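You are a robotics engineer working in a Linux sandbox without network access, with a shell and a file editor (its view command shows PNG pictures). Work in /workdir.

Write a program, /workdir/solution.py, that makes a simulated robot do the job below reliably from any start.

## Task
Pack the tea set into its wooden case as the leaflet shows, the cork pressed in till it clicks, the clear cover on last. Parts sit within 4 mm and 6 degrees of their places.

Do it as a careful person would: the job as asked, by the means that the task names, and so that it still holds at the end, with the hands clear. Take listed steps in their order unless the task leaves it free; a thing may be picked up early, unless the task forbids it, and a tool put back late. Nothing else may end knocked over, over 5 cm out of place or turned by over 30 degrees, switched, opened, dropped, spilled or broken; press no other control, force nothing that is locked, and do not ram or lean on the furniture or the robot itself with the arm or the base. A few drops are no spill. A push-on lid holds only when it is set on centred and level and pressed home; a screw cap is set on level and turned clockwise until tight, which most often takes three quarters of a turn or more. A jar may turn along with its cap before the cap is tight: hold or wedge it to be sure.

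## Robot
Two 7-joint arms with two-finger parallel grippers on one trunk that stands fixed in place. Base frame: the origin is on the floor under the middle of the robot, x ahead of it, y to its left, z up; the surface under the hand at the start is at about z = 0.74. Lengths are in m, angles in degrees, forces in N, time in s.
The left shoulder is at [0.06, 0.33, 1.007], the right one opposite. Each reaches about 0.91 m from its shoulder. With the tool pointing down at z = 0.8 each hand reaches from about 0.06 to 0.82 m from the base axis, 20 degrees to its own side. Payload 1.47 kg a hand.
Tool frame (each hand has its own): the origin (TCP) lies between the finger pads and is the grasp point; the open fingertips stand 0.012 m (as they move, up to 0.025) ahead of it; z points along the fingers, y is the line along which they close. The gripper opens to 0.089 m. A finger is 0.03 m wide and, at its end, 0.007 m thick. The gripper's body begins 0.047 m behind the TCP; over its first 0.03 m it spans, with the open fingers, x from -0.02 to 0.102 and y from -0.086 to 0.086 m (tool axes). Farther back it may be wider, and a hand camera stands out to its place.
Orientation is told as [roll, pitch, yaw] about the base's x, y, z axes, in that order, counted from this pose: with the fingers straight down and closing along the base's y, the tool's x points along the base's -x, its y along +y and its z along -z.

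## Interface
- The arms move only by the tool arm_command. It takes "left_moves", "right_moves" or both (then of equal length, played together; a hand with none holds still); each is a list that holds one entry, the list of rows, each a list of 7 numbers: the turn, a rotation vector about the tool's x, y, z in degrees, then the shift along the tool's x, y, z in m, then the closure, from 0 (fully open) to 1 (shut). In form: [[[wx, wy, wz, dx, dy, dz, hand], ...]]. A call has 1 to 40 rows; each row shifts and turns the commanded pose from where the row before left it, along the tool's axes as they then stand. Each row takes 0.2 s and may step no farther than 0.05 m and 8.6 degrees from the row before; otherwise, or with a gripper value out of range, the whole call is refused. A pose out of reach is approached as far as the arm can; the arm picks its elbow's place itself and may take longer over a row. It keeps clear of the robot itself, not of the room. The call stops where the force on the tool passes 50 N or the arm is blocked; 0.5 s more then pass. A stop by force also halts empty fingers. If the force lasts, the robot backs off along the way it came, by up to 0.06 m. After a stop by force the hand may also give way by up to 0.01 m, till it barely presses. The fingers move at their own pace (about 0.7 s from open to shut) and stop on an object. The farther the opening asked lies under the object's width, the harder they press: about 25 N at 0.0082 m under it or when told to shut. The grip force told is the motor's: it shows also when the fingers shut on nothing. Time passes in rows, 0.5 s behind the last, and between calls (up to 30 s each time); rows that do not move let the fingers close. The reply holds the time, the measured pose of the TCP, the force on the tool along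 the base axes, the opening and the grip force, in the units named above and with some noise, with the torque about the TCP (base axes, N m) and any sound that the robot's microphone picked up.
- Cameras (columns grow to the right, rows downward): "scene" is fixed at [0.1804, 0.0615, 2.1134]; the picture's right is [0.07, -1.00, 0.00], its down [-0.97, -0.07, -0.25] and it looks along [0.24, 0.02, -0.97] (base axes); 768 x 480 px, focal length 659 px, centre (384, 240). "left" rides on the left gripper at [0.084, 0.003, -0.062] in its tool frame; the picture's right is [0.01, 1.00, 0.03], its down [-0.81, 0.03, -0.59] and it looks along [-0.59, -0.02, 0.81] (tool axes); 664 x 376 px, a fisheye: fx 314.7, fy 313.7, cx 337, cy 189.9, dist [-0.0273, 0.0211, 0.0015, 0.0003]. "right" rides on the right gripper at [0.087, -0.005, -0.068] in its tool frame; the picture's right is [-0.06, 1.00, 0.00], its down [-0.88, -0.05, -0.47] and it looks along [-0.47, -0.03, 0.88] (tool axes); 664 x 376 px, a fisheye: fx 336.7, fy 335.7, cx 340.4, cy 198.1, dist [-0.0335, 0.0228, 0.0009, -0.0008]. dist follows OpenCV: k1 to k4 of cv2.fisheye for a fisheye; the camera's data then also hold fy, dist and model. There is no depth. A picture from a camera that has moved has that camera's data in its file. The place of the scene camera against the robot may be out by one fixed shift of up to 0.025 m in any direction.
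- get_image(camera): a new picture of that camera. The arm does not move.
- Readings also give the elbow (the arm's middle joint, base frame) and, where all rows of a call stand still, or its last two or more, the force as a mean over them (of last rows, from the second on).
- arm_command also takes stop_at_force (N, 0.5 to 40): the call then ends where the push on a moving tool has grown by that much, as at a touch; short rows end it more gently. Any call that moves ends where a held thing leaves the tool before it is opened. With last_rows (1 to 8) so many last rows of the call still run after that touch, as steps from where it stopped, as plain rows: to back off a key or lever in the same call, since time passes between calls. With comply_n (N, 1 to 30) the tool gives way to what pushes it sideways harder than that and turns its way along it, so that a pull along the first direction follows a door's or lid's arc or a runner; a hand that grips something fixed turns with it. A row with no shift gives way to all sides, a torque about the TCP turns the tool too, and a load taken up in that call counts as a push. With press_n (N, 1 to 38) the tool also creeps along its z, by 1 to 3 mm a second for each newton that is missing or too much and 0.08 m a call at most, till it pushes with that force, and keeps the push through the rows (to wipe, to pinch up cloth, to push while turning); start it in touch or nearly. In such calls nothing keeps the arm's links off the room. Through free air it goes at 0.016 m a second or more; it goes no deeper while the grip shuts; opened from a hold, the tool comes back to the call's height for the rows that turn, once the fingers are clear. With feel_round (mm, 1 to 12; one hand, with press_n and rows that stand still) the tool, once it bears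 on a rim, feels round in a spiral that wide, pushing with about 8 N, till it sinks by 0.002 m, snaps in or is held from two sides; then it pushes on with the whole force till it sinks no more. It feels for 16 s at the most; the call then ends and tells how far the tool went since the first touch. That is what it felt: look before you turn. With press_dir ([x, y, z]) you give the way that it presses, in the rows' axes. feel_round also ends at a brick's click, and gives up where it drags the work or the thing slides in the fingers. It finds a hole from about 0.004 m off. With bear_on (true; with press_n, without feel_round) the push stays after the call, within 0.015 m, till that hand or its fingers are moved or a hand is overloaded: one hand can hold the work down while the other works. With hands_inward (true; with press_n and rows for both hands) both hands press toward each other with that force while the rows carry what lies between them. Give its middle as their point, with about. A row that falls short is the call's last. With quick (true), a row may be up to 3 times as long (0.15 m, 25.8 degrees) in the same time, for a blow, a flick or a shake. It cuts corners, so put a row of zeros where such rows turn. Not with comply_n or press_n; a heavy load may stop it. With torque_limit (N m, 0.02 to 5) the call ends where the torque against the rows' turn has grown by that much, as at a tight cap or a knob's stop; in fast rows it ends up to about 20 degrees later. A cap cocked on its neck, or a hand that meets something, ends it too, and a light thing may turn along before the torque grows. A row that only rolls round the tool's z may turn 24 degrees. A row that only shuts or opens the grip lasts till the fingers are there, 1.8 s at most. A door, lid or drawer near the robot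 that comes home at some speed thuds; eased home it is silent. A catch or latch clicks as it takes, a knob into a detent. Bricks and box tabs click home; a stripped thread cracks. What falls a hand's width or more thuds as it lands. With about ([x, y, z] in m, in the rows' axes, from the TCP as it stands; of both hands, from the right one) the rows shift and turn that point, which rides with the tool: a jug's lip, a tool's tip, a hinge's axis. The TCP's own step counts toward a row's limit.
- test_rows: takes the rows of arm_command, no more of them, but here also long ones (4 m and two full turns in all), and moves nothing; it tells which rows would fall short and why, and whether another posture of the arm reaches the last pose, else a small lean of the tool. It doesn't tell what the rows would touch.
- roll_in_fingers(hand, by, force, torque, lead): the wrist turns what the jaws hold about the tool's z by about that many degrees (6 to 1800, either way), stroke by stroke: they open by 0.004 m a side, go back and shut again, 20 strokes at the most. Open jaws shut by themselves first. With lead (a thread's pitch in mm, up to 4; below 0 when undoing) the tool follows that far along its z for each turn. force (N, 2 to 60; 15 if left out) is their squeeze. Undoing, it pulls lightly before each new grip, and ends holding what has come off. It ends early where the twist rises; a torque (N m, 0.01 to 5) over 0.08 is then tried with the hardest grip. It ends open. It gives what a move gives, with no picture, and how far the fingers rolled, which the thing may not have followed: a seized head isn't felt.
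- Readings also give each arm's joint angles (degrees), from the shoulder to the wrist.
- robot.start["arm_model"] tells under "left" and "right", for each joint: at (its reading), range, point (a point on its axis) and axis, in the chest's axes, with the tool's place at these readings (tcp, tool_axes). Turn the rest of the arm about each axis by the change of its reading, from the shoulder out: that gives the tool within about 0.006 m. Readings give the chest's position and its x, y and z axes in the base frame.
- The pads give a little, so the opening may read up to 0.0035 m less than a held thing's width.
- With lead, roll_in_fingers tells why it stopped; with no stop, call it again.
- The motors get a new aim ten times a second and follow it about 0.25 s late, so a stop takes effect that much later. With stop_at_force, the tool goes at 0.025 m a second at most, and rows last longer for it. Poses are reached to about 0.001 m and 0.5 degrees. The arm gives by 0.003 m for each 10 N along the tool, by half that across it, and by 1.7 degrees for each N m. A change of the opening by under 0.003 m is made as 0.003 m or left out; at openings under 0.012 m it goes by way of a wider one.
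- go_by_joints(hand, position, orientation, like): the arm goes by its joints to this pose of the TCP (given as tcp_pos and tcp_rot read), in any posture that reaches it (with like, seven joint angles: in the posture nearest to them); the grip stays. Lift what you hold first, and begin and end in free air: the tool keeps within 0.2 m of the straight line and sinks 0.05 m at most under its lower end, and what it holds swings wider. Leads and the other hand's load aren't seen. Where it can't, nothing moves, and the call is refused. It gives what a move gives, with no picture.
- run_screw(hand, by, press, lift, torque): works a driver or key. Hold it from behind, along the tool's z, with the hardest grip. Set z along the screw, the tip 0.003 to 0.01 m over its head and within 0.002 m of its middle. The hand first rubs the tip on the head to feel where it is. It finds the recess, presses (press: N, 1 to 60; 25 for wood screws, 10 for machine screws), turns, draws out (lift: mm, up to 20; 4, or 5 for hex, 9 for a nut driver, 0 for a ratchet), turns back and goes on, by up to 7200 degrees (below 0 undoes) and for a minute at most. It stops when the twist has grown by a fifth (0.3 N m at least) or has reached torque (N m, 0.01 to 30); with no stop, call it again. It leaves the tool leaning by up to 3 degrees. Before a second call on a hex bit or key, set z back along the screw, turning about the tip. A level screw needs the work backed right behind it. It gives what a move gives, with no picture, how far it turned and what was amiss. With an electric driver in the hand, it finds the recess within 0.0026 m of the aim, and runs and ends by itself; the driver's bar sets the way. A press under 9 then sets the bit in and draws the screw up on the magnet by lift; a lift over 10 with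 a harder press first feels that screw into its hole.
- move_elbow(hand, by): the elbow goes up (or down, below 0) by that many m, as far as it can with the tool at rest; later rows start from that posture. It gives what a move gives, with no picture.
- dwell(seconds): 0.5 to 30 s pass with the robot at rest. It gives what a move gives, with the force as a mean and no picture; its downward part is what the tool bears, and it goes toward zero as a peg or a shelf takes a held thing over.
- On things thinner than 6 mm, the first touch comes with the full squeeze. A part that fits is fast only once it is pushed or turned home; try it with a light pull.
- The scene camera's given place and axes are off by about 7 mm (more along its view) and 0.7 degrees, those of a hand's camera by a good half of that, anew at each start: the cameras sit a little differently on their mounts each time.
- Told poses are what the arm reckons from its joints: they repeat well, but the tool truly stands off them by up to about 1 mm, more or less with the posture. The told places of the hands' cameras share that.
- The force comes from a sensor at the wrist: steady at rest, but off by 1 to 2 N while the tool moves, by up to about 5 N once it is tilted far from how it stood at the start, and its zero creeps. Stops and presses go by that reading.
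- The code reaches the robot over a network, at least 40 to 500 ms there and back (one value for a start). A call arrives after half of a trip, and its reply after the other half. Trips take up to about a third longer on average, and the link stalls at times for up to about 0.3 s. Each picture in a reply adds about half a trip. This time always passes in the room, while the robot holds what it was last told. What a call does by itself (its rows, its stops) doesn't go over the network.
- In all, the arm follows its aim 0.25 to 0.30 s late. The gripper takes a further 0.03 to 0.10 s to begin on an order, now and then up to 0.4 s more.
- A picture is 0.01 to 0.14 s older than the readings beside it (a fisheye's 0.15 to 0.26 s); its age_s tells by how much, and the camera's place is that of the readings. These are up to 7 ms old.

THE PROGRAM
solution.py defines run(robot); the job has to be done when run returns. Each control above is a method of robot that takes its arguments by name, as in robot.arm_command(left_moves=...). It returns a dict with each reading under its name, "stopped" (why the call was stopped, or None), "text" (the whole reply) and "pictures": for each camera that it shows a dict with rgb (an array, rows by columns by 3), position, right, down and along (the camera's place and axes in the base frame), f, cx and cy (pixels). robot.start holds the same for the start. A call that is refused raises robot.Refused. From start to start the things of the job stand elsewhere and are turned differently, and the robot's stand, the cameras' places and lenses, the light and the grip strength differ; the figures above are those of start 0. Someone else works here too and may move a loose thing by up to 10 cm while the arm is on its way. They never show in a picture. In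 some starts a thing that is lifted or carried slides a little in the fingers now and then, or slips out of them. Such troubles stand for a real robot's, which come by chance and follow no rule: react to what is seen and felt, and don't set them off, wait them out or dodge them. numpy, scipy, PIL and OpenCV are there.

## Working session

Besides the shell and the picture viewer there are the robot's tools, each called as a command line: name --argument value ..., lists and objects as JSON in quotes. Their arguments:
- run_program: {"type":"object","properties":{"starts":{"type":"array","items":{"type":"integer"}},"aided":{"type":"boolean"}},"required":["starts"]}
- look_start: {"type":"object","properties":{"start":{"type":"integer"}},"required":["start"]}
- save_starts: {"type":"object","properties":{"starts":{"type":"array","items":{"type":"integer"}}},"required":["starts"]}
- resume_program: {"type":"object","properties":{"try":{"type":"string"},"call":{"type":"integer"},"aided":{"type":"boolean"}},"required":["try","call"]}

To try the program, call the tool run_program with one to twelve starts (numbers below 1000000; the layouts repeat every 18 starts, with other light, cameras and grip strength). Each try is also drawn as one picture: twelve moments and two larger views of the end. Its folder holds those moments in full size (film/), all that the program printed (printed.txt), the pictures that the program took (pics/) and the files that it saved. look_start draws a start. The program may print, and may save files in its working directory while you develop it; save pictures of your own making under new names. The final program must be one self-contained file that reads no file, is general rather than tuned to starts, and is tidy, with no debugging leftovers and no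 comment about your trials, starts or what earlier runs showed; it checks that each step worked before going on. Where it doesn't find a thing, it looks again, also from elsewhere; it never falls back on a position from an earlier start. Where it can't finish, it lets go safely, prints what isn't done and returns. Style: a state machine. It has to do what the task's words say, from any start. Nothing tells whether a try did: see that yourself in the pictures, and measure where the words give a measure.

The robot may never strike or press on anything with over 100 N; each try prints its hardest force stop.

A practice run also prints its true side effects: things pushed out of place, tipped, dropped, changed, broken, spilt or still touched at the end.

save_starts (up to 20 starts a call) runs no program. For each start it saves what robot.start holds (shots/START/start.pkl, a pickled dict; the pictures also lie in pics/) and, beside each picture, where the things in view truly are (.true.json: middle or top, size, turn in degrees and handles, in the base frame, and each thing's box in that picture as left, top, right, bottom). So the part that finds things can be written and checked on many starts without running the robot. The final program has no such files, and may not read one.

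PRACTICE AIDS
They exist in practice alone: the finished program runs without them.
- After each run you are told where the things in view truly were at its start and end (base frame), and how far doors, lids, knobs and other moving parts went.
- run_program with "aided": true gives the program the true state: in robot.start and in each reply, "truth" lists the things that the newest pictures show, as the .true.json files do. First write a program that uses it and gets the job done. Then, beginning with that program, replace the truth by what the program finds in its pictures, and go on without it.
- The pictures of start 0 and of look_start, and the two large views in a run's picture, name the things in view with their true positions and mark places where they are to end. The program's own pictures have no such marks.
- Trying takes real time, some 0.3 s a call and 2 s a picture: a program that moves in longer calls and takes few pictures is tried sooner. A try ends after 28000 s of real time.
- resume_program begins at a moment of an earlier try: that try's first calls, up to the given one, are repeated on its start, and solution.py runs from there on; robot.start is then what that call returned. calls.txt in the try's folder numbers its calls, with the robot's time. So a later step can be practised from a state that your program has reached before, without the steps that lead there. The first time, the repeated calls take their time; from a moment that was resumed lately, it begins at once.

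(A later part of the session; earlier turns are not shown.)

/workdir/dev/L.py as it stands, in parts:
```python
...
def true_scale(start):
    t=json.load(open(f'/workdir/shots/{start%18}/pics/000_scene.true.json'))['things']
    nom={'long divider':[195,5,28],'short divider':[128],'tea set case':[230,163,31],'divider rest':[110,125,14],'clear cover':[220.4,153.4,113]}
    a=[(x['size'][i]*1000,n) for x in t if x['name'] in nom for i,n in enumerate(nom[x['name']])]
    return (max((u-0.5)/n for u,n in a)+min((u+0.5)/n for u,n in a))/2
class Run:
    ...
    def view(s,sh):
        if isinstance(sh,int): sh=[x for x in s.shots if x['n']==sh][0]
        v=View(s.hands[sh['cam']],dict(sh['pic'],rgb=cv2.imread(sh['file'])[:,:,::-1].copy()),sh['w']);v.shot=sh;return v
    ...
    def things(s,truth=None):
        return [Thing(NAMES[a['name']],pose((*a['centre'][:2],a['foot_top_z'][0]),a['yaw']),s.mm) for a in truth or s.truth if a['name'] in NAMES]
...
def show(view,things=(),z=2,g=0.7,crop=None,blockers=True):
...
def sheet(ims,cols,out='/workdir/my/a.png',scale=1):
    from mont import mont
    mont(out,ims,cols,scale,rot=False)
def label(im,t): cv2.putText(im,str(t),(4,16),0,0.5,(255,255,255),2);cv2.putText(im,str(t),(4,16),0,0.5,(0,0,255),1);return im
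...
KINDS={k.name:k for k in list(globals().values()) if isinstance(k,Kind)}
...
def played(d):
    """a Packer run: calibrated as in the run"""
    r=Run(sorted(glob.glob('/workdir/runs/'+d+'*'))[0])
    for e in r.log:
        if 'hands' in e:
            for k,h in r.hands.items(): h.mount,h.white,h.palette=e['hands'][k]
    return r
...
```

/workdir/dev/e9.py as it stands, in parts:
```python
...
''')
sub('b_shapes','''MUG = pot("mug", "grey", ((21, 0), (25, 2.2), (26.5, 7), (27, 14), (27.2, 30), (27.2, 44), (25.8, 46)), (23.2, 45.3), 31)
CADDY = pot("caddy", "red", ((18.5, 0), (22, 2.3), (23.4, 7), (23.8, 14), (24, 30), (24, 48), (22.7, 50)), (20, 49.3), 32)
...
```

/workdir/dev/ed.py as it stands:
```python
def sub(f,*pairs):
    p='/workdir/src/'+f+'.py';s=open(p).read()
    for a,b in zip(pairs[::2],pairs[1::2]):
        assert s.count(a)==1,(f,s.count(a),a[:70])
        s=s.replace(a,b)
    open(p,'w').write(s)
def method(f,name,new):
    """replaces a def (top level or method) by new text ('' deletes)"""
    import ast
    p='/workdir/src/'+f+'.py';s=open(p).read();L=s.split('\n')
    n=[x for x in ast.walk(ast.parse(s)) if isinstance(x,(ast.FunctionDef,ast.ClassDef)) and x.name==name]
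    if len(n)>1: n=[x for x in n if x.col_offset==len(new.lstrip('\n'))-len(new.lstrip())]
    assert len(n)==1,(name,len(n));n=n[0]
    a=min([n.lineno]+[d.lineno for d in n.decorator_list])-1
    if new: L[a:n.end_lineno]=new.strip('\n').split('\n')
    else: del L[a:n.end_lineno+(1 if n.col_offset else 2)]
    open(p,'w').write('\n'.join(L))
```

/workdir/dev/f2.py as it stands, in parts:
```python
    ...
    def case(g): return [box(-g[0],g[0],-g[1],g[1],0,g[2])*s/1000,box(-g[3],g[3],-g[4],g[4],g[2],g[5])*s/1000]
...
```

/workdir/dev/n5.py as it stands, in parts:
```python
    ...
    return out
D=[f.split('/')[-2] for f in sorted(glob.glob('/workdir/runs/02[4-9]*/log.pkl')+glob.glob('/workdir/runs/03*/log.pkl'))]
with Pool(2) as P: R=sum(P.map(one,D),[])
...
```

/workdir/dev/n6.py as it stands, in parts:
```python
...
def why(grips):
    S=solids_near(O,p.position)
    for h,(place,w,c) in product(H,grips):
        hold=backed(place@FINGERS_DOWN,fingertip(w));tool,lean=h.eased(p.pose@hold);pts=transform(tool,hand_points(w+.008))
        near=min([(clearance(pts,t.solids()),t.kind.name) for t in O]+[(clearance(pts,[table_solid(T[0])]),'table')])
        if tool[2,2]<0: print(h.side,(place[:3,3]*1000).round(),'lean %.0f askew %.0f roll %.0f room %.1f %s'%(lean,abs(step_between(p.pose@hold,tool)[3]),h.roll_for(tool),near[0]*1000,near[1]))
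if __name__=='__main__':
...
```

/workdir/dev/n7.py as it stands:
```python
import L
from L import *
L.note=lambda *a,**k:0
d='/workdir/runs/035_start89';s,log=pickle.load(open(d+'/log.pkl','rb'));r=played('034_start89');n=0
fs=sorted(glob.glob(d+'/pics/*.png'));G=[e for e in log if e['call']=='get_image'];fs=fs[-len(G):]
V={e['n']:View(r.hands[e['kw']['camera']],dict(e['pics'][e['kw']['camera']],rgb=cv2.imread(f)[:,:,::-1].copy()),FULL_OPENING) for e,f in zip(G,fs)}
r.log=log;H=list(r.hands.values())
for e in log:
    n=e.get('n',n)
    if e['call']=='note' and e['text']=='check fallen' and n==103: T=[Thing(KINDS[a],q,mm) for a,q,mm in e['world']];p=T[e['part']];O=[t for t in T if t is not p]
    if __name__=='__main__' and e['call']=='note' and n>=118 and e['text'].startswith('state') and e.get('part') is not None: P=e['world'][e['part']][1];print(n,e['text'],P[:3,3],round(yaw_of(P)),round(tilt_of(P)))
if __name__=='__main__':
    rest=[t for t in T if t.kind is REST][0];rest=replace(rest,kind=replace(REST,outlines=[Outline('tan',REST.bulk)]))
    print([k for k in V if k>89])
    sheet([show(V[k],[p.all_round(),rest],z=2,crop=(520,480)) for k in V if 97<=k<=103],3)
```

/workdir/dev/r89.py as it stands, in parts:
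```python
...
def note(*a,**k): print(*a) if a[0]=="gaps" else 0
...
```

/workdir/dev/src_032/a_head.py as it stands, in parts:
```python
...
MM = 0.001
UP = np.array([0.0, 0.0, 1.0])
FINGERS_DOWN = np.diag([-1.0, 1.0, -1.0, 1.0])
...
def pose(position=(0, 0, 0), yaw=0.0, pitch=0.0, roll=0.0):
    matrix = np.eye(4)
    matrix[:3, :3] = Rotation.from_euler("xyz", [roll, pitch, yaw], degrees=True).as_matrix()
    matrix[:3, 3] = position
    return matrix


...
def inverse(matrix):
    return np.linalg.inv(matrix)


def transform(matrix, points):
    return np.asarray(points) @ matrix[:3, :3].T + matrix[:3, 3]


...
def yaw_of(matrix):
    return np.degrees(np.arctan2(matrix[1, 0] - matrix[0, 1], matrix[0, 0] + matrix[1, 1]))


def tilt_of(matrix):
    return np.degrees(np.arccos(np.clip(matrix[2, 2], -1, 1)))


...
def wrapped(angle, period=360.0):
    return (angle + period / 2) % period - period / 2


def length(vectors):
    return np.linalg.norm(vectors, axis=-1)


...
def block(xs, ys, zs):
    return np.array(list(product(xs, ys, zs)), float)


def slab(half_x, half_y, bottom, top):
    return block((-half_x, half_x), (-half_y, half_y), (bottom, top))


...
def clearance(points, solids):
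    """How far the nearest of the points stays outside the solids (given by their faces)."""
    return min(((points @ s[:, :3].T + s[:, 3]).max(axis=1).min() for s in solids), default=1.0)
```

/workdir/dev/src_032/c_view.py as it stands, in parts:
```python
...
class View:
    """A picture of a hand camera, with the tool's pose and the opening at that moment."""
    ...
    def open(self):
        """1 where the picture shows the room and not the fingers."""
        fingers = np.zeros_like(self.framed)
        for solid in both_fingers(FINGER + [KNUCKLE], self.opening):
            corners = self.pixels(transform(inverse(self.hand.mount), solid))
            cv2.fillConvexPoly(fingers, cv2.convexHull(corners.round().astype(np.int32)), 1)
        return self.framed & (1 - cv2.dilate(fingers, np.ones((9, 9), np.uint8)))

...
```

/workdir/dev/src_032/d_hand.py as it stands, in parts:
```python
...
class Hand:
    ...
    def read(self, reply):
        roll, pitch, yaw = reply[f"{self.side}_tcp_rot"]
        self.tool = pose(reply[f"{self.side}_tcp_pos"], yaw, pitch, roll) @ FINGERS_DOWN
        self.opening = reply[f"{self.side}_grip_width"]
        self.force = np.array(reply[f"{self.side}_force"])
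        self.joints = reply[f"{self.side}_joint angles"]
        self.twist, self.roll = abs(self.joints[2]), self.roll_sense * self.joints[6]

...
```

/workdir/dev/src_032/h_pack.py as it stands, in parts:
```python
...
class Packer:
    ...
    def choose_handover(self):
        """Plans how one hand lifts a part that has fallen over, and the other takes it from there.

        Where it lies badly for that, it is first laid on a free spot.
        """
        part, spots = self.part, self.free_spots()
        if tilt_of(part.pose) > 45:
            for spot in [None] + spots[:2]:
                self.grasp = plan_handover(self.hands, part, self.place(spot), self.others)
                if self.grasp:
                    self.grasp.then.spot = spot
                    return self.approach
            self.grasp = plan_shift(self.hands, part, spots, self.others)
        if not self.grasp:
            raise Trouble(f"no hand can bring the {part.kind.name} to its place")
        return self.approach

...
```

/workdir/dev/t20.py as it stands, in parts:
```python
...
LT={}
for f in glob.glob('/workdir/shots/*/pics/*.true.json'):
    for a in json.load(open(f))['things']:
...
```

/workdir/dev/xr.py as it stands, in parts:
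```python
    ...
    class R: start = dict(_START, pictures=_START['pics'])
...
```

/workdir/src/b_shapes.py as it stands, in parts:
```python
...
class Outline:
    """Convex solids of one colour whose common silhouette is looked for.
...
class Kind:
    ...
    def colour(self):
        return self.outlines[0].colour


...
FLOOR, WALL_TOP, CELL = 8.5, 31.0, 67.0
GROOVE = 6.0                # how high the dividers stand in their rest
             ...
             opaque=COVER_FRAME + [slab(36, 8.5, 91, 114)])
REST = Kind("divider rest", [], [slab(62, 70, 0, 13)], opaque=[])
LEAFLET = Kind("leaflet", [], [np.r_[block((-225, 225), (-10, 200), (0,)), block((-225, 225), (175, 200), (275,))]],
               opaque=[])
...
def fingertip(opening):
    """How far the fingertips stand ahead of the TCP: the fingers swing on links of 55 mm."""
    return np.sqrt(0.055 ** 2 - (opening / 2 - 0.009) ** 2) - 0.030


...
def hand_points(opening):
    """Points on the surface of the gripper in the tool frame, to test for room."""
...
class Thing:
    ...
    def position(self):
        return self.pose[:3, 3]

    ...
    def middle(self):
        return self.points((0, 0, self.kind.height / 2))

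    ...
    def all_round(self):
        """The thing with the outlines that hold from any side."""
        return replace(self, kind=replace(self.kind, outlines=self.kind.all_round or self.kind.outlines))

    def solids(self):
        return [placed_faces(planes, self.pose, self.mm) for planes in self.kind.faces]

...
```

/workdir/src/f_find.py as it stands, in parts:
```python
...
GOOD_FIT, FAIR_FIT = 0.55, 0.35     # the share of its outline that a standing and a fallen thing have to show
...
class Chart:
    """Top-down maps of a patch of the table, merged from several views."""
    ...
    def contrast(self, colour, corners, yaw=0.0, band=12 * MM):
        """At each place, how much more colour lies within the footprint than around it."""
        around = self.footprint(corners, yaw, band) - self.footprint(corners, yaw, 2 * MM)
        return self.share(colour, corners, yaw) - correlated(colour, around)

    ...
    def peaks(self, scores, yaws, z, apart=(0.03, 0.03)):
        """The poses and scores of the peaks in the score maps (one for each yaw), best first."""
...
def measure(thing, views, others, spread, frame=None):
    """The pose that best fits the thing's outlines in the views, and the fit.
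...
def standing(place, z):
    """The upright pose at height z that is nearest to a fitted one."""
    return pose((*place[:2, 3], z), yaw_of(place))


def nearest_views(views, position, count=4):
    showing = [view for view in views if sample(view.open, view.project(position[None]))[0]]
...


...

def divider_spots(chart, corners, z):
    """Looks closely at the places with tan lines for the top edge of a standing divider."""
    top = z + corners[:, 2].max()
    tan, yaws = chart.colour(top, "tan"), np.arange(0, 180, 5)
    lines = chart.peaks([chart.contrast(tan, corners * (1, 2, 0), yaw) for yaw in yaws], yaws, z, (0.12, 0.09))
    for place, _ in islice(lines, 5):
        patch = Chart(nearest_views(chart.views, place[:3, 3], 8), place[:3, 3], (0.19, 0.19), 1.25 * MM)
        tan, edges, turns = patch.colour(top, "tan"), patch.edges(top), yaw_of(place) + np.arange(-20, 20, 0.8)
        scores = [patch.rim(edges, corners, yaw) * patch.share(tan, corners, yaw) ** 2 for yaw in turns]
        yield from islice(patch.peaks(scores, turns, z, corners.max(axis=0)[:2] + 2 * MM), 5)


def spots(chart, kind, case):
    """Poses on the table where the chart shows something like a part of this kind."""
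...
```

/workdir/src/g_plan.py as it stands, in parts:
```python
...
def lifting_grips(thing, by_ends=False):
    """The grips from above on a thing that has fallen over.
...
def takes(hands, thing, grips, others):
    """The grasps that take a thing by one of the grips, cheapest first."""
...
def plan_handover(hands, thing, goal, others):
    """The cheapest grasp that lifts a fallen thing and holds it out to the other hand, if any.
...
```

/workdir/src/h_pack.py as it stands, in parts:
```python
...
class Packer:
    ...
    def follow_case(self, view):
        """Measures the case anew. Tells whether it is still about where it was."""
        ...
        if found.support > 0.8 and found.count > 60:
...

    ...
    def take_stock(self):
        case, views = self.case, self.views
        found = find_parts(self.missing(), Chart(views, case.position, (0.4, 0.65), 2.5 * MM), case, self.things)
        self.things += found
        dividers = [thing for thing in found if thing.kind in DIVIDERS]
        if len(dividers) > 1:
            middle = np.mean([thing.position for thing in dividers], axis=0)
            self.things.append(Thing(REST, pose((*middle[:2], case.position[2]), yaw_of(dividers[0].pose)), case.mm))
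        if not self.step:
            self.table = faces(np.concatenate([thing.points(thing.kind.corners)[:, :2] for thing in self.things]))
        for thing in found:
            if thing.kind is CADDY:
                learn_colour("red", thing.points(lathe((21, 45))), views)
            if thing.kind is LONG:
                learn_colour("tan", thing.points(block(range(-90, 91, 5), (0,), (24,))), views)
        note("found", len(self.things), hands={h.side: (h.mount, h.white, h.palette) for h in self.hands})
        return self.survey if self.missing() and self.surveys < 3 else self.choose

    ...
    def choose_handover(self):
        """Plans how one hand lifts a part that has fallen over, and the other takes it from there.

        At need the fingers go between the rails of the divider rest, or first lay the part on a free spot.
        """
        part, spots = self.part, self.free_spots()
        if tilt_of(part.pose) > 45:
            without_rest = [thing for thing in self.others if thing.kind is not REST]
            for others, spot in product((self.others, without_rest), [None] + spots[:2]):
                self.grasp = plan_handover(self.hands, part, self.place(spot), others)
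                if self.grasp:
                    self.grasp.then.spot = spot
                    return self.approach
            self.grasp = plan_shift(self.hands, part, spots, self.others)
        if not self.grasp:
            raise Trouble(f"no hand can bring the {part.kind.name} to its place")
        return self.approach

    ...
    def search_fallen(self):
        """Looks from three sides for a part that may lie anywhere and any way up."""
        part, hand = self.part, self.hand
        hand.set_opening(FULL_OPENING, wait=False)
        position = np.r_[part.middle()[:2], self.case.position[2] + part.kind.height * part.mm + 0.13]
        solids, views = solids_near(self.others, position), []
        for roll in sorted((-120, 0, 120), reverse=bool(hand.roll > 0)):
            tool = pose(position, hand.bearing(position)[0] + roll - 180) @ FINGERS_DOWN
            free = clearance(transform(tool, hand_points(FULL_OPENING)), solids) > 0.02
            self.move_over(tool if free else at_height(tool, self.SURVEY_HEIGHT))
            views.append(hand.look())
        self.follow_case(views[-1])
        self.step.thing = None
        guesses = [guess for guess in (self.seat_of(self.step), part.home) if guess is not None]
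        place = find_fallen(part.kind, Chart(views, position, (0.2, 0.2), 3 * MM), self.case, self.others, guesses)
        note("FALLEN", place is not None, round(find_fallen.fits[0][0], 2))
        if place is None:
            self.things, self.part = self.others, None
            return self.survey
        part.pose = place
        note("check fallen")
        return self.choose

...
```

```bash
cd /workdir/dev; cat > n8.py <<'E'
import L
from L import *
L.note=lambda *a,**k:0
d='/workdir/runs/'+sys.argv[1];s,log=pickle.load(open(d+'/log.pkl','rb'));r=played('034_start89');n=0
fs=sorted(glob.glob(d+'/pics/*.png'));G=[e for e in log if e['call']=='get_image'];fs=fs[-len(G):]
F={e['n']:(e,f) for e,f in zip(G,fs)};ims=[];w=None
for e in log:
    n=e.get('n',n)
    if e['call']=='get_image': lastpic=n
    if e['call']=='note' and e['text'].startswith('state pick'):
        T=[Thing(KINDS[a],q,mm) for a,q,mm in e['world']];p=T[e['part']]
        if not p.upright and p.position[2]<.8:
            print(n,p.kind.name,'mid',(p.middle()-T[0].position*UP)*1000,'tilt %.0f'%tilt_of(p.pose));x,f=F[lastpic];c=x['kw']['camera']
            v=View(r.hands[c],dict(x['pics'][c],rgb=cv2.imread(f)[:,:,::-1].copy()),.034);ims.append(label(show(v,[p.all_round()],z=1.5)[:420,290:710].copy(),n))
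    if e['call']=='arm_command' and e['stack'][0]=='pick' and not p.upright and p.position[2]<.8:
        h=r.hands[e['side']];h.read(e);print('   ',n,e['stack'][1],'tip in part',(transform(inverse(p.pose)@h.tool,(0,0,fingertip(h.opening)))*1000).round(1),'tool tilt %.0f'%tilt_of(h.tool@FINGERS_DOWN),'open %.1f'%(h.opening*1000),h.force,bool(e['stopped']))
    if e['call']=='note' and e['text'].startswith('TROUB'): print(n,e['text'])
sheet(ims,4,scale=.9)
E
python3 n8.py 036_start89
```

```text
10 TROUBLE locate the long divider is not where it was
23 long divider mid [483.568 164.724  14.263] tilt 60
    24 feel tip in part [-80.9  -2.9  13.1] tool tilt 30 open 34.0 [ 0.1 -0.3  0. ] False
    25 feel tip in part [-80.7   3.9  12.7] tool tilt 30 open 33.6 [ 0.3 -0.1  2.5] False
    26 set_opening tip in part [-80.3   6.   13.4] tool tilt 30 open 26.0 [ 0.3 -0.2  0.1] False
    27 go tip in part [-80.4 -20.5  28.1] tool tilt 30 open 26.0 [ 0.1 -0.5  0. ] False
82 TROUBLE locate the short divider is not where it was
101 short divider mid [477.483 162.758  12.224] tilt 67
    102 feel tip in part [-19.5   3.5  12.8] tool tilt 23 open 34.0 [ 0.9 -0.8  4.1] False
    103 feel tip in part [-19.4  -2.5  12.2] tool tilt 23 open 35.2 [ 1.8 -1.5  5.4] False
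    104 set_opening tip in part [-19.6  -1.   13.5] tool tilt 24 open 0.0 [0.2 0.1 9.9] False
104 TROUBLE pick the fingers missed the short divider
118 short divider mid [465.669 167.39   10.558] tilt 72
    119 feel tip in part [-18.8   5.4  12.1] tool tilt 17 open 34.4 [ 0.9 -1.1  4.2] False
    120 feel tip in part [-19.    5.4  12.2] tool tilt 17 open 34.0 [-0.7  0.   2. ] True
    121 go tip in part [-19.    5.6  12.5] tool tilt 17 open 34.0 [-0.3 -0.1  0.7] False
    122 set_opening tip in part [-19.    5.8  12.6] tool tilt 17 open 0.0 [ 0.1 -0.4  0.4] False
122 TROUBLE pick the fingers missed the short divider
135 short divider mid [460.618 169.342  10.502] tilt 73
    136 feel tip in part [-19.1   5.2  11.6] tool tilt 16 open 34.0 [ 1.  -0.2  4.5] False
    137 feel tip in part [-19.2   5.3  12.1] tool tilt 17 open 33.6 [-0.2  0.   2.6] True
    138 go tip in part [-19.5   5.7  12.7] tool tilt 17 open 34.0 [ 0.1 -0.2  1.5] False
    139 set_opening tip in part [-19.5   6.   12.7] tool tilt 17 open 0.0 [ 0.1 -0.4  0.4] False
139 TROUBLE pick the fingers missed the short divider
152 short divider mid [455.662 170.509  10.729] tilt 73
    153 feel tip in part [19.3 -5.2 12.4] tool tilt 17 open 34.0 [ 0.5 -1.   4.3] False
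    154 feel tip in part [19.2 -5.2 11.8] tool tilt 17 open 34.0 [0.4 0.1 2.7] True
    155 go tip in part [19.5 -5.5 13.1] tool tilt 17 open 34.0 [ 0.4 -0.3  0.9] False
    156 set_opening tip in part [19.6 -5.7 13.2] tool tilt 17 open 0.0 [ 0.4 -0.3  0.2] False
156 TROUBLE pick the fingers missed the short divider
169 short divider mid [449.103 172.604  10.699] tilt 73
    170 feel tip in part [-19.    5.3  11.4] tool tilt 17 open 34.4 [ 1.2 -0.6  4.3] False
    171 feel tip in part [-18.9   5.3  11.1] tool tilt 17 open 34.0 [0.  0.2 3.2] True
    172 go tip in part [-19.    5.8  12.8] tool tilt 17 open 34.0 [-0.3 -0.2  1.7] False
    173 set_opening tip in part [-19.    6.   12.7] tool tilt 17 open 0.0 [ 0.2 -0.3  0.4] False
173 TROUBLE pick the fingers missed the short divider
```

View /workdir/my/a.png

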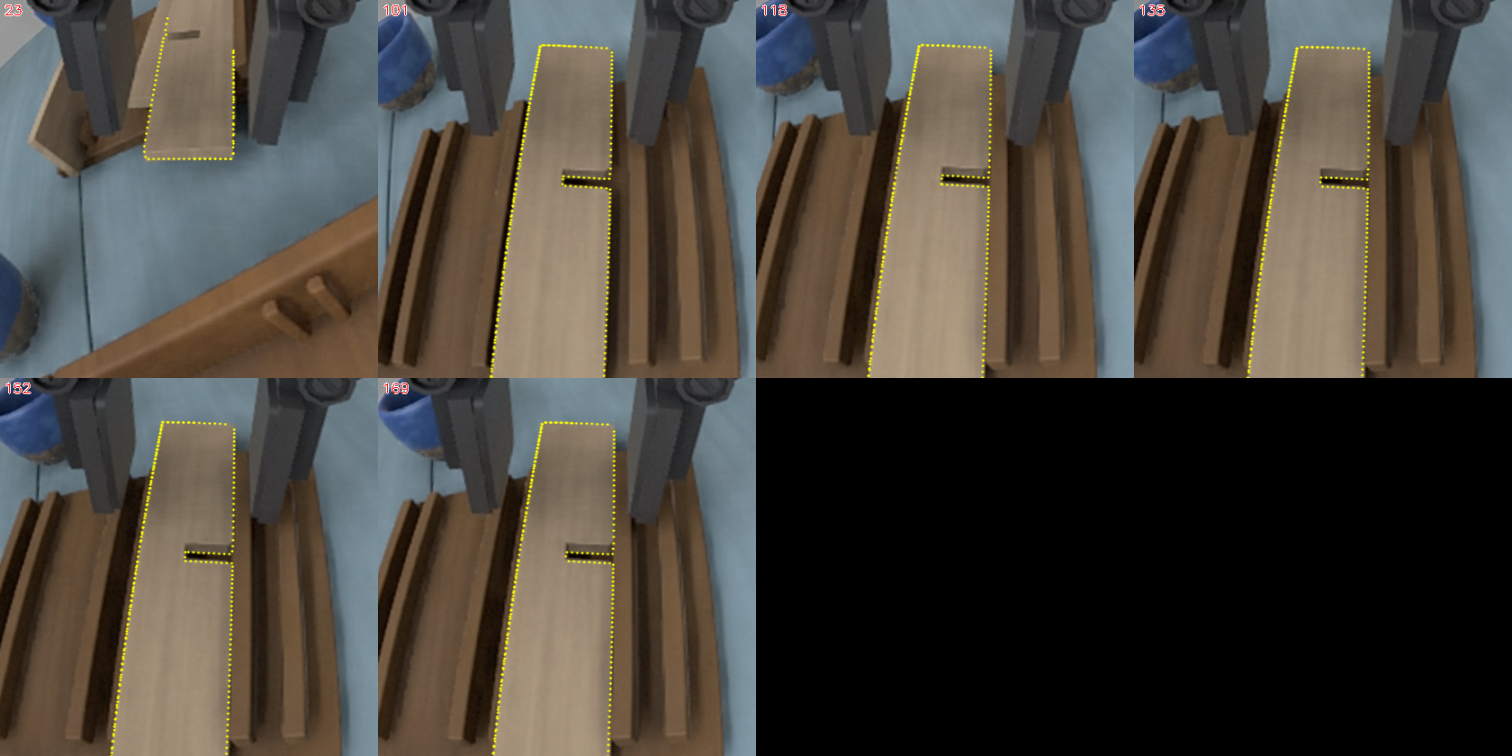

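```bash
cd /workdir/dev; grep -n "REST" ../src/*.py | cut -c1-160; python3 - <<'E'
from ed import *
sub('h_pack',
'''        At need the fingers go between the rails of the divider rest, or first lay the part on a free spot.
''','''        Where it lies badly for that, it is first laid on a free spot.
''',
'''            without_rest = [thing for thing in self.others if thing.kind is not REST]
            for others, spot in product((self.others, without_rest), [None] + spots[:2]):
                self.grasp = plan_handover(self.hands, part, self.place(spot), others)
''','''            for spot in [None] + spots[:2]:
                self.grasp = plan_handover(self.hands, part, self.place(spot), self.others)
''',
'''        self.follow_case(views[-1])
        self.step.thing = None
''','''        self.follow_case(views[-1])
        for thing in self.others:
            if thing.kind is REST and length((thing.position - position)[:2]) < 0.15:
                thing.pose = find_rest(thing, views, self.others)
        self.step.thing = None
''',
'''            self.things.append(Thing(REST, pose((*middle[:2], case.position[2]), yaw_of(dividers[0].pose)), case.mm))
''','''            rest = Thing(REST, pose((*middle[:2], case.position[2]), yaw_of(dividers[0].pose)), case.mm)
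            self.things.append(replace(rest, pose=find_rest(rest, views, self.things)))
''')
sub('b_shapes',
'''REST = Kind("divider rest", [], [slab(62, 70, 0, 13)], opaque=[])
''','''REST_RAILS = [block((-52, 52), (groove + 4 * side, groove + 10 * side), (GROOVE, 13))
              for groove, side in product((-45, 0, 45), (1, -1))]
REST = Kind("divider rest", [], [slab(55, 62.5, 0, GROOVE)] + REST_RAILS, period=180,
            all_round=[Outline("bark", [slab(55, 62.5, 0, GROOVE)])], opaque=[])
''')
sub('f_find',
'''def divider_spots(''','''def find_rest(rest, views, others):
    """The pose of the divider rest, which stands near where it is thought to be."""
    views, z = nearest_views(views, rest.position), rest.position[2]
    chart, yaws = Chart(views, rest.position, (0.2, 0.2), 2.5 * MM), yaw_of(rest.pose) + np.arange(-40, 41, 2)
    wood = chart.colour(z + GROOVE * rest.mm, "wood")
    scores = [chart.contrast(wood, REST.corners * rest.mm, yaw) for yaw in yaws]
    for guess, _ in islice(chart.peaks(scores, yaws, z), 3):
        place, found = measure(replace(rest, pose=guess).all_round(), views[:2], others, (3, 3, 0, 0, 0, 2))
        note("rest", found.support, found.count)
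        if found.support > GOOD_FIT:
            return standing(place, z)
    return rest.pose


def divider_spots(''')
E
cat > n9.py <<'E'
import L
from L import *
from multiprocessing import Pool
def one(d):
    N=[];L.note=lambda *a,**k:N.append(a[1:])
    r=played(d);e=[e for e in r.log if e['call']=='note' and e['text'].startswith('found')]
    if not e: return None
    T=[Thing(KINDS[a],q,mm) for a,q,mm in e[0]['world']];rest=[t for t in T if t.kind is REST][0]
    V=[r.view(x) for x in r.shots[:16]];P=find_rest(rest,V,T)
    A=[x for f in glob.glob(f'/workdir/shots/*/pics/*.true.json') if int(f.split('/')[3])%18==r.n%18 for x in json.load(open(f))['things'] if x['name']=='divider rest']
    err=[np.r_[(M[:3,3]-A[0]['centre'])[:2]*1000,wrapped(yaw_of(M)-A[0]['yaw'],180)] if A else np.zeros(3) for M in (rest.pose,P)]
    rest.pose=P;v=nearest_views(V,rest.position)[0]
    k=replace(REST,outlines=REST.all_round+[Outline('tan',[b[b[:,2]>10]+UP]) for b in REST_RAILS])
    return d,err,N,label(show(v,[replace(rest,kind=k)],z=1.6,crop=(400,360)),d)
D={int(f.split('start')[1].split('/')[0])%18:f.split('/')[-2] for f in sorted(glob.glob('/workdir/runs/02[4-9]*/log.pkl')+glob.glob('/workdir/runs/03[0-4]*/log.pkl'))}
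with Pool(2) as P: R=[x for x in P.map(one,list(D.values())) if x]
for d,err,N,_ in R: print(d,err[0].round(0),err[1].round(1),np.round(N,2).tolist())
sheet([x[3] for x in R[:4]],4)
E
python3 n9.py
```

```text
../src/b_shapes.py:140:REST = Kind("divider rest", [], [slab(62, 70, 0, 13)], opaque=[])
../src/f_find.py:293:    hollow = (REST, MUG) if kind is INFUSER else (REST,)
../src/h_pack.py:273:            self.things.append(Thing(REST, pose((*middle[:2], case.position[2]), yaw_of(dividers[0].pose)), case.mm))
../src/h_pack.py:325:            without_rest = [thing for thing in self.others if thing.kind is not REST]
027_start74 [-6. -2.  1.] [ 0.7  0.3 -0.3] [[1.0, 138.0]]
034_start96 [-10.  -8.   2.] [-1.1  0.2 -0.2] [[0.93, 112.0]]
034_start97 [0. 0. 0.] [-0.1  0.5  0.5] [[0.99, 139.0]]
034_start98 [ 1. -1.  0.] [ 0.9 -0.9  0.2] [[0.84, 116.0]]
034_start99 [1. 0. 0.] [1.  0.2 0.5] [[0.97, 96.0]]
034_start100 [ 1.  1. -0.] [ 1.3  0.9 -0.1] [[1.0, 110.0]]
034_start101 [-7.  3.  6.] [-0.2 -0.7 -0.2] [[0.99, 145.0]]
034_start102 [ 4. -1.  1.] [0.5 0.4 0.1] [[0.99, 99.0]]
034_start103 [-12.   4.  -1.] [0.  0.  0.5] [[0.89, 107.0]]
034_start104 [  7. -10.   1.] [-0.1  0.9  0.1] [[0.0, 0.0], [0.93, 70.0]]
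034_start95 [ 5. -7. -1.] [ 1.3 -0.9 -0.6] [[0.82, 93.0]]
030_start52 [-7. -4. 11.] [-1.2  0.7 -0.2] [[0.98, 135.0]]
034_start89 [-0.  4.  5.] [-0.6 -0.7  0.3] [[0.82, 132.0]]
030_start51 [-3. -5. -3.] [-0.4 -0.2 -0.2] [[1.0, 153.0]]
029_start54 [-3. 11.  1.] [-0.4  1.1  0.2] [[1.0, 99.0]]
034_start94 [-6. -2. -1.] [-0.4  0.8  0.3] [[0.97, 163.0]]
```

View /workdir/my/a.png

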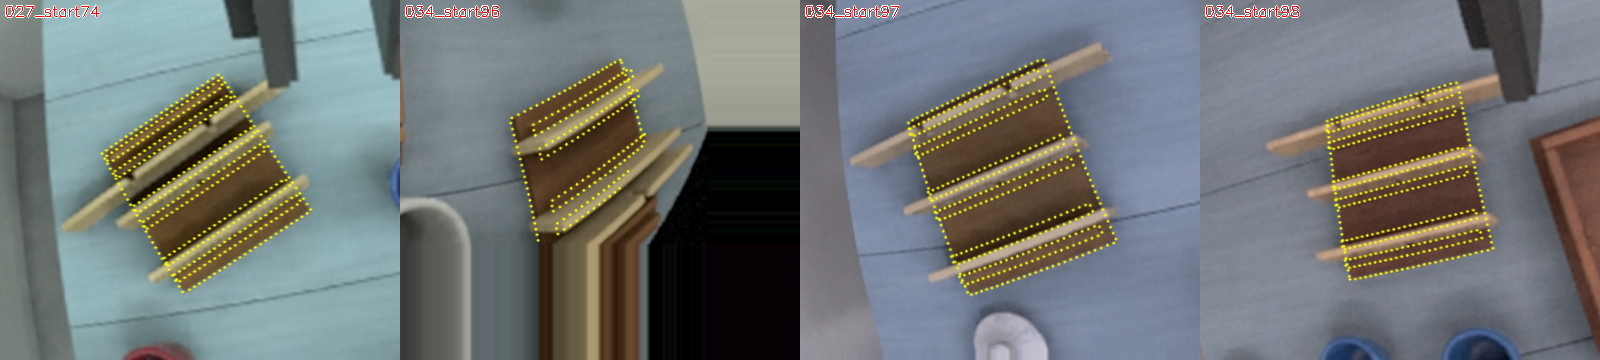

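```bash
cd /workdir/dev; cat > n10.py <<'E'
from n7 import *
rest=[t for t in T if t.kind is REST][0];W=[V[k] for k in (99,101,103)];rest.pose=find_rest(rest,W,O)
k=replace(REST,outlines=REST.all_round+[Outline('tan',[b[b[:,2]>10]+UP]) for b in REST_RAILS])
sheet([show(v,[replace(rest,kind=k)],z=2.4,crop=(560,520)) for v in W[:2]],2)
case=T[0];goal=case.pose@pose((-33.5*case.mm,0,FLOOR*case.mm),90)
print(transform(inverse(rest.pose),p.middle())/case.mm)
for g in takes(H,p,lifting_grips(p),O)[:10]:
    tool=p.pose@g.hold;print(g.hand.side,round(g.cost,1),g.hold[:3,3]/case.mm,'tilt %.0f'%tilt_of(tool@FINGERS_DOWN),'room %.1f'%(1000*clearance(transform(tool,hand_points(g.opening)),rest.solids())))
t=time.time();g=plan_handover(H,p,goal,O);print(g and (g.hand.side,g.cost,g.hold[:3,3],tilt_of(p.pose@g.hold@FINGERS_DOWN)),time.time()-t)
E
python3 n10.py
```

```text
[  5.985 -15.233  12.984]
left 18.0 [-64.     19.395  22.635] tilt 0 room 1.1
left 18.0 [-64.     19.395  22.635] tilt 0 room 1.1
right 19.6 [-64.     19.395  22.635] tilt 0 room 1.1
right 20.2 [-64.     19.395  22.635] tilt 0 room 1.1
left 24.5 [21.    23.489 18.993] tilt 12 room -0.6
left 24.5 [21.    23.489 18.993] tilt 12 room -0.6
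left 24.8 [48.    23.489 18.993] tilt 12 room -0.5
left 24.8 [48.    23.489 18.993] tilt 12 room -0.5
left 24.9 [54.    23.489 18.993] tilt 12 room -0.5
left 24.9 [54.    23.489 18.993] tilt 12 room -0.5
('left', np.float64(18.032332899757165), array([-0.059,  0.018,  0.021]), np.float64(0.28604397680287036)) 0.29151153564453125
```

View /workdir/my/a.png

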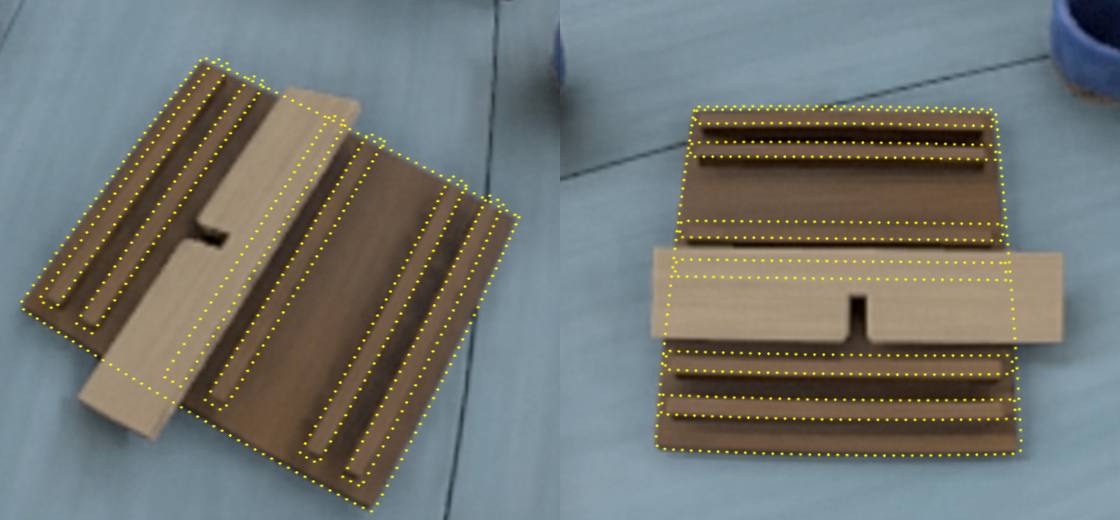

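```bash
cd /workdir; ls; ls src dev | head -100; wc -l src/*.py; cat dev/mk.sh; cat dev/final.py
```

```text
__pycache__
dev
my
pics
runs
shots
solution.py
src
start0
dev:
L.py
ba.py
base.py
chk031.py
col.py
collect.py
colplot.py
drops.py
e1.py
e2.py
e3.py
e4.py
e5.py
e6.py
e7.py
e8.py
e9.py
ed.py
f1.py
f2.py
f3.py
fin.py
final.py
frog.py
frog2.py
frog3.py
frog4.py
geo.py
held.py
hk.py
hooks.py
key.py
lay.py
lg.py
mk.sh
mont.py
n1.py
n10.py
n2.py
n3.py
n4.py
n5.py
n6.py
n7.py
n8.py
n9.py
off.py
pc.py
pv.py
r89.py
res.py
slips.py
snd.py
sol_016.py
sol_026.py
sol_031.py
src_014
src_017
src_020
src_025
src_027
src_032
st.py
t1.py
t10.py
t11.py
t12.py
t14.py
t15.py
t16.py
t17.py
t18.py
t19.py
t2.py
t20.py
t21.py
t22.py
t23.py
t24.py
t25.py
t26.py
t27.py
t28.py
t29.py
t3.py
t30.py
t31.py
t32.py
t33.py
t34.py
t35.py
t36.py
t37.py
t38.py
t39.py
t4.py
t40.py
t41.py
t42.py
   145 src/a_head.py
   224 src/b_shapes.py
   225 src/c_view.py
   203 src/d_hand.py
    83 src/e_calib.py
   392 src/f_find.py
   165 src/g_plan.py
   630 src/h_pack.py
  2067 total
cd /workdir && cat src/*.py dev/hooks.py $@ > solution.py && python3 -m py_compile solution.py && wc -l solution.py
"""builds the tidy solution.py from src"""
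import ast,glob,re,builtins,collections
s=''.join(open(f).read() for f in sorted(glob.glob('/workdir/src/*.py')))
s=s.replace('''            else:
                note("MISFIT", self.misfit(step))
''','')
s=re.sub(r'note_hook\((.*), goal, hand\)',r'\1',s)
L=s.split('\n');drop=set()
for n in ast.walk(ast.parse(s)):
    if isinstance(n,ast.Expr) and isinstance(n.value,ast.Call) and getattr(n.value.func,'id','')=='note': drop|=set(range(n.lineno-1,n.end_lineno))
L=[l for i,l in enumerate(L) if i not in drop and not re.match(r'\s*(thing\.dbg|find_parts\.c|arm_offset\.f|find_fallen\.fits) = ',l)]
s='\n'.join(L).rstrip('\n')+'\n'
T=ast.parse(s);open('/workdir/solution.py','w').write(s)
load=collections.Counter();store=set()
for n in ast.walk(T):
    if isinstance(n,ast.Name): load[n.id]+=isinstance(n.ctx,ast.Load);store|={n.id} if isinstance(n.ctx,ast.Store) else set()
    elif isinstance(n,ast.Attribute): load[n.attr]+=isinstance(n.ctx,ast.Load);store|={n.attr} if isinstance(n.ctx,ast.Store) else set()
    elif isinstance(n,(ast.FunctionDef,ast.ClassDef)): store.add(n.name)
    elif isinstance(n,ast.alias): store.add(n.asname or n.name)
    elif isinstance(n,ast.arg): store.add(n.arg)
print('unused',[x for x in store if not load[x]])
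print('undefined',{n.id for n in ast.walk(T) if isinstance(n,ast.Name) and n.id not in store and not hasattr(builtins,n.id)})
for f in ast.walk(T):
    if isinstance(f,ast.FunctionDef):
        N=[n for n in ast.walk(f) if isinstance(n,ast.Name)]
        u=({n.id for n in N if isinstance(n.ctx,ast.Store)}|{a.arg for a in f.args.args})-{n.id for n in N if isinstance(n.ctx,ast.Load)}-{'_'}
        if u: print('unused local',f.name,u)
print(len(L),'lines; over 120:',[i+1 for i,l in enumerate(L) if len(l)>120])
```

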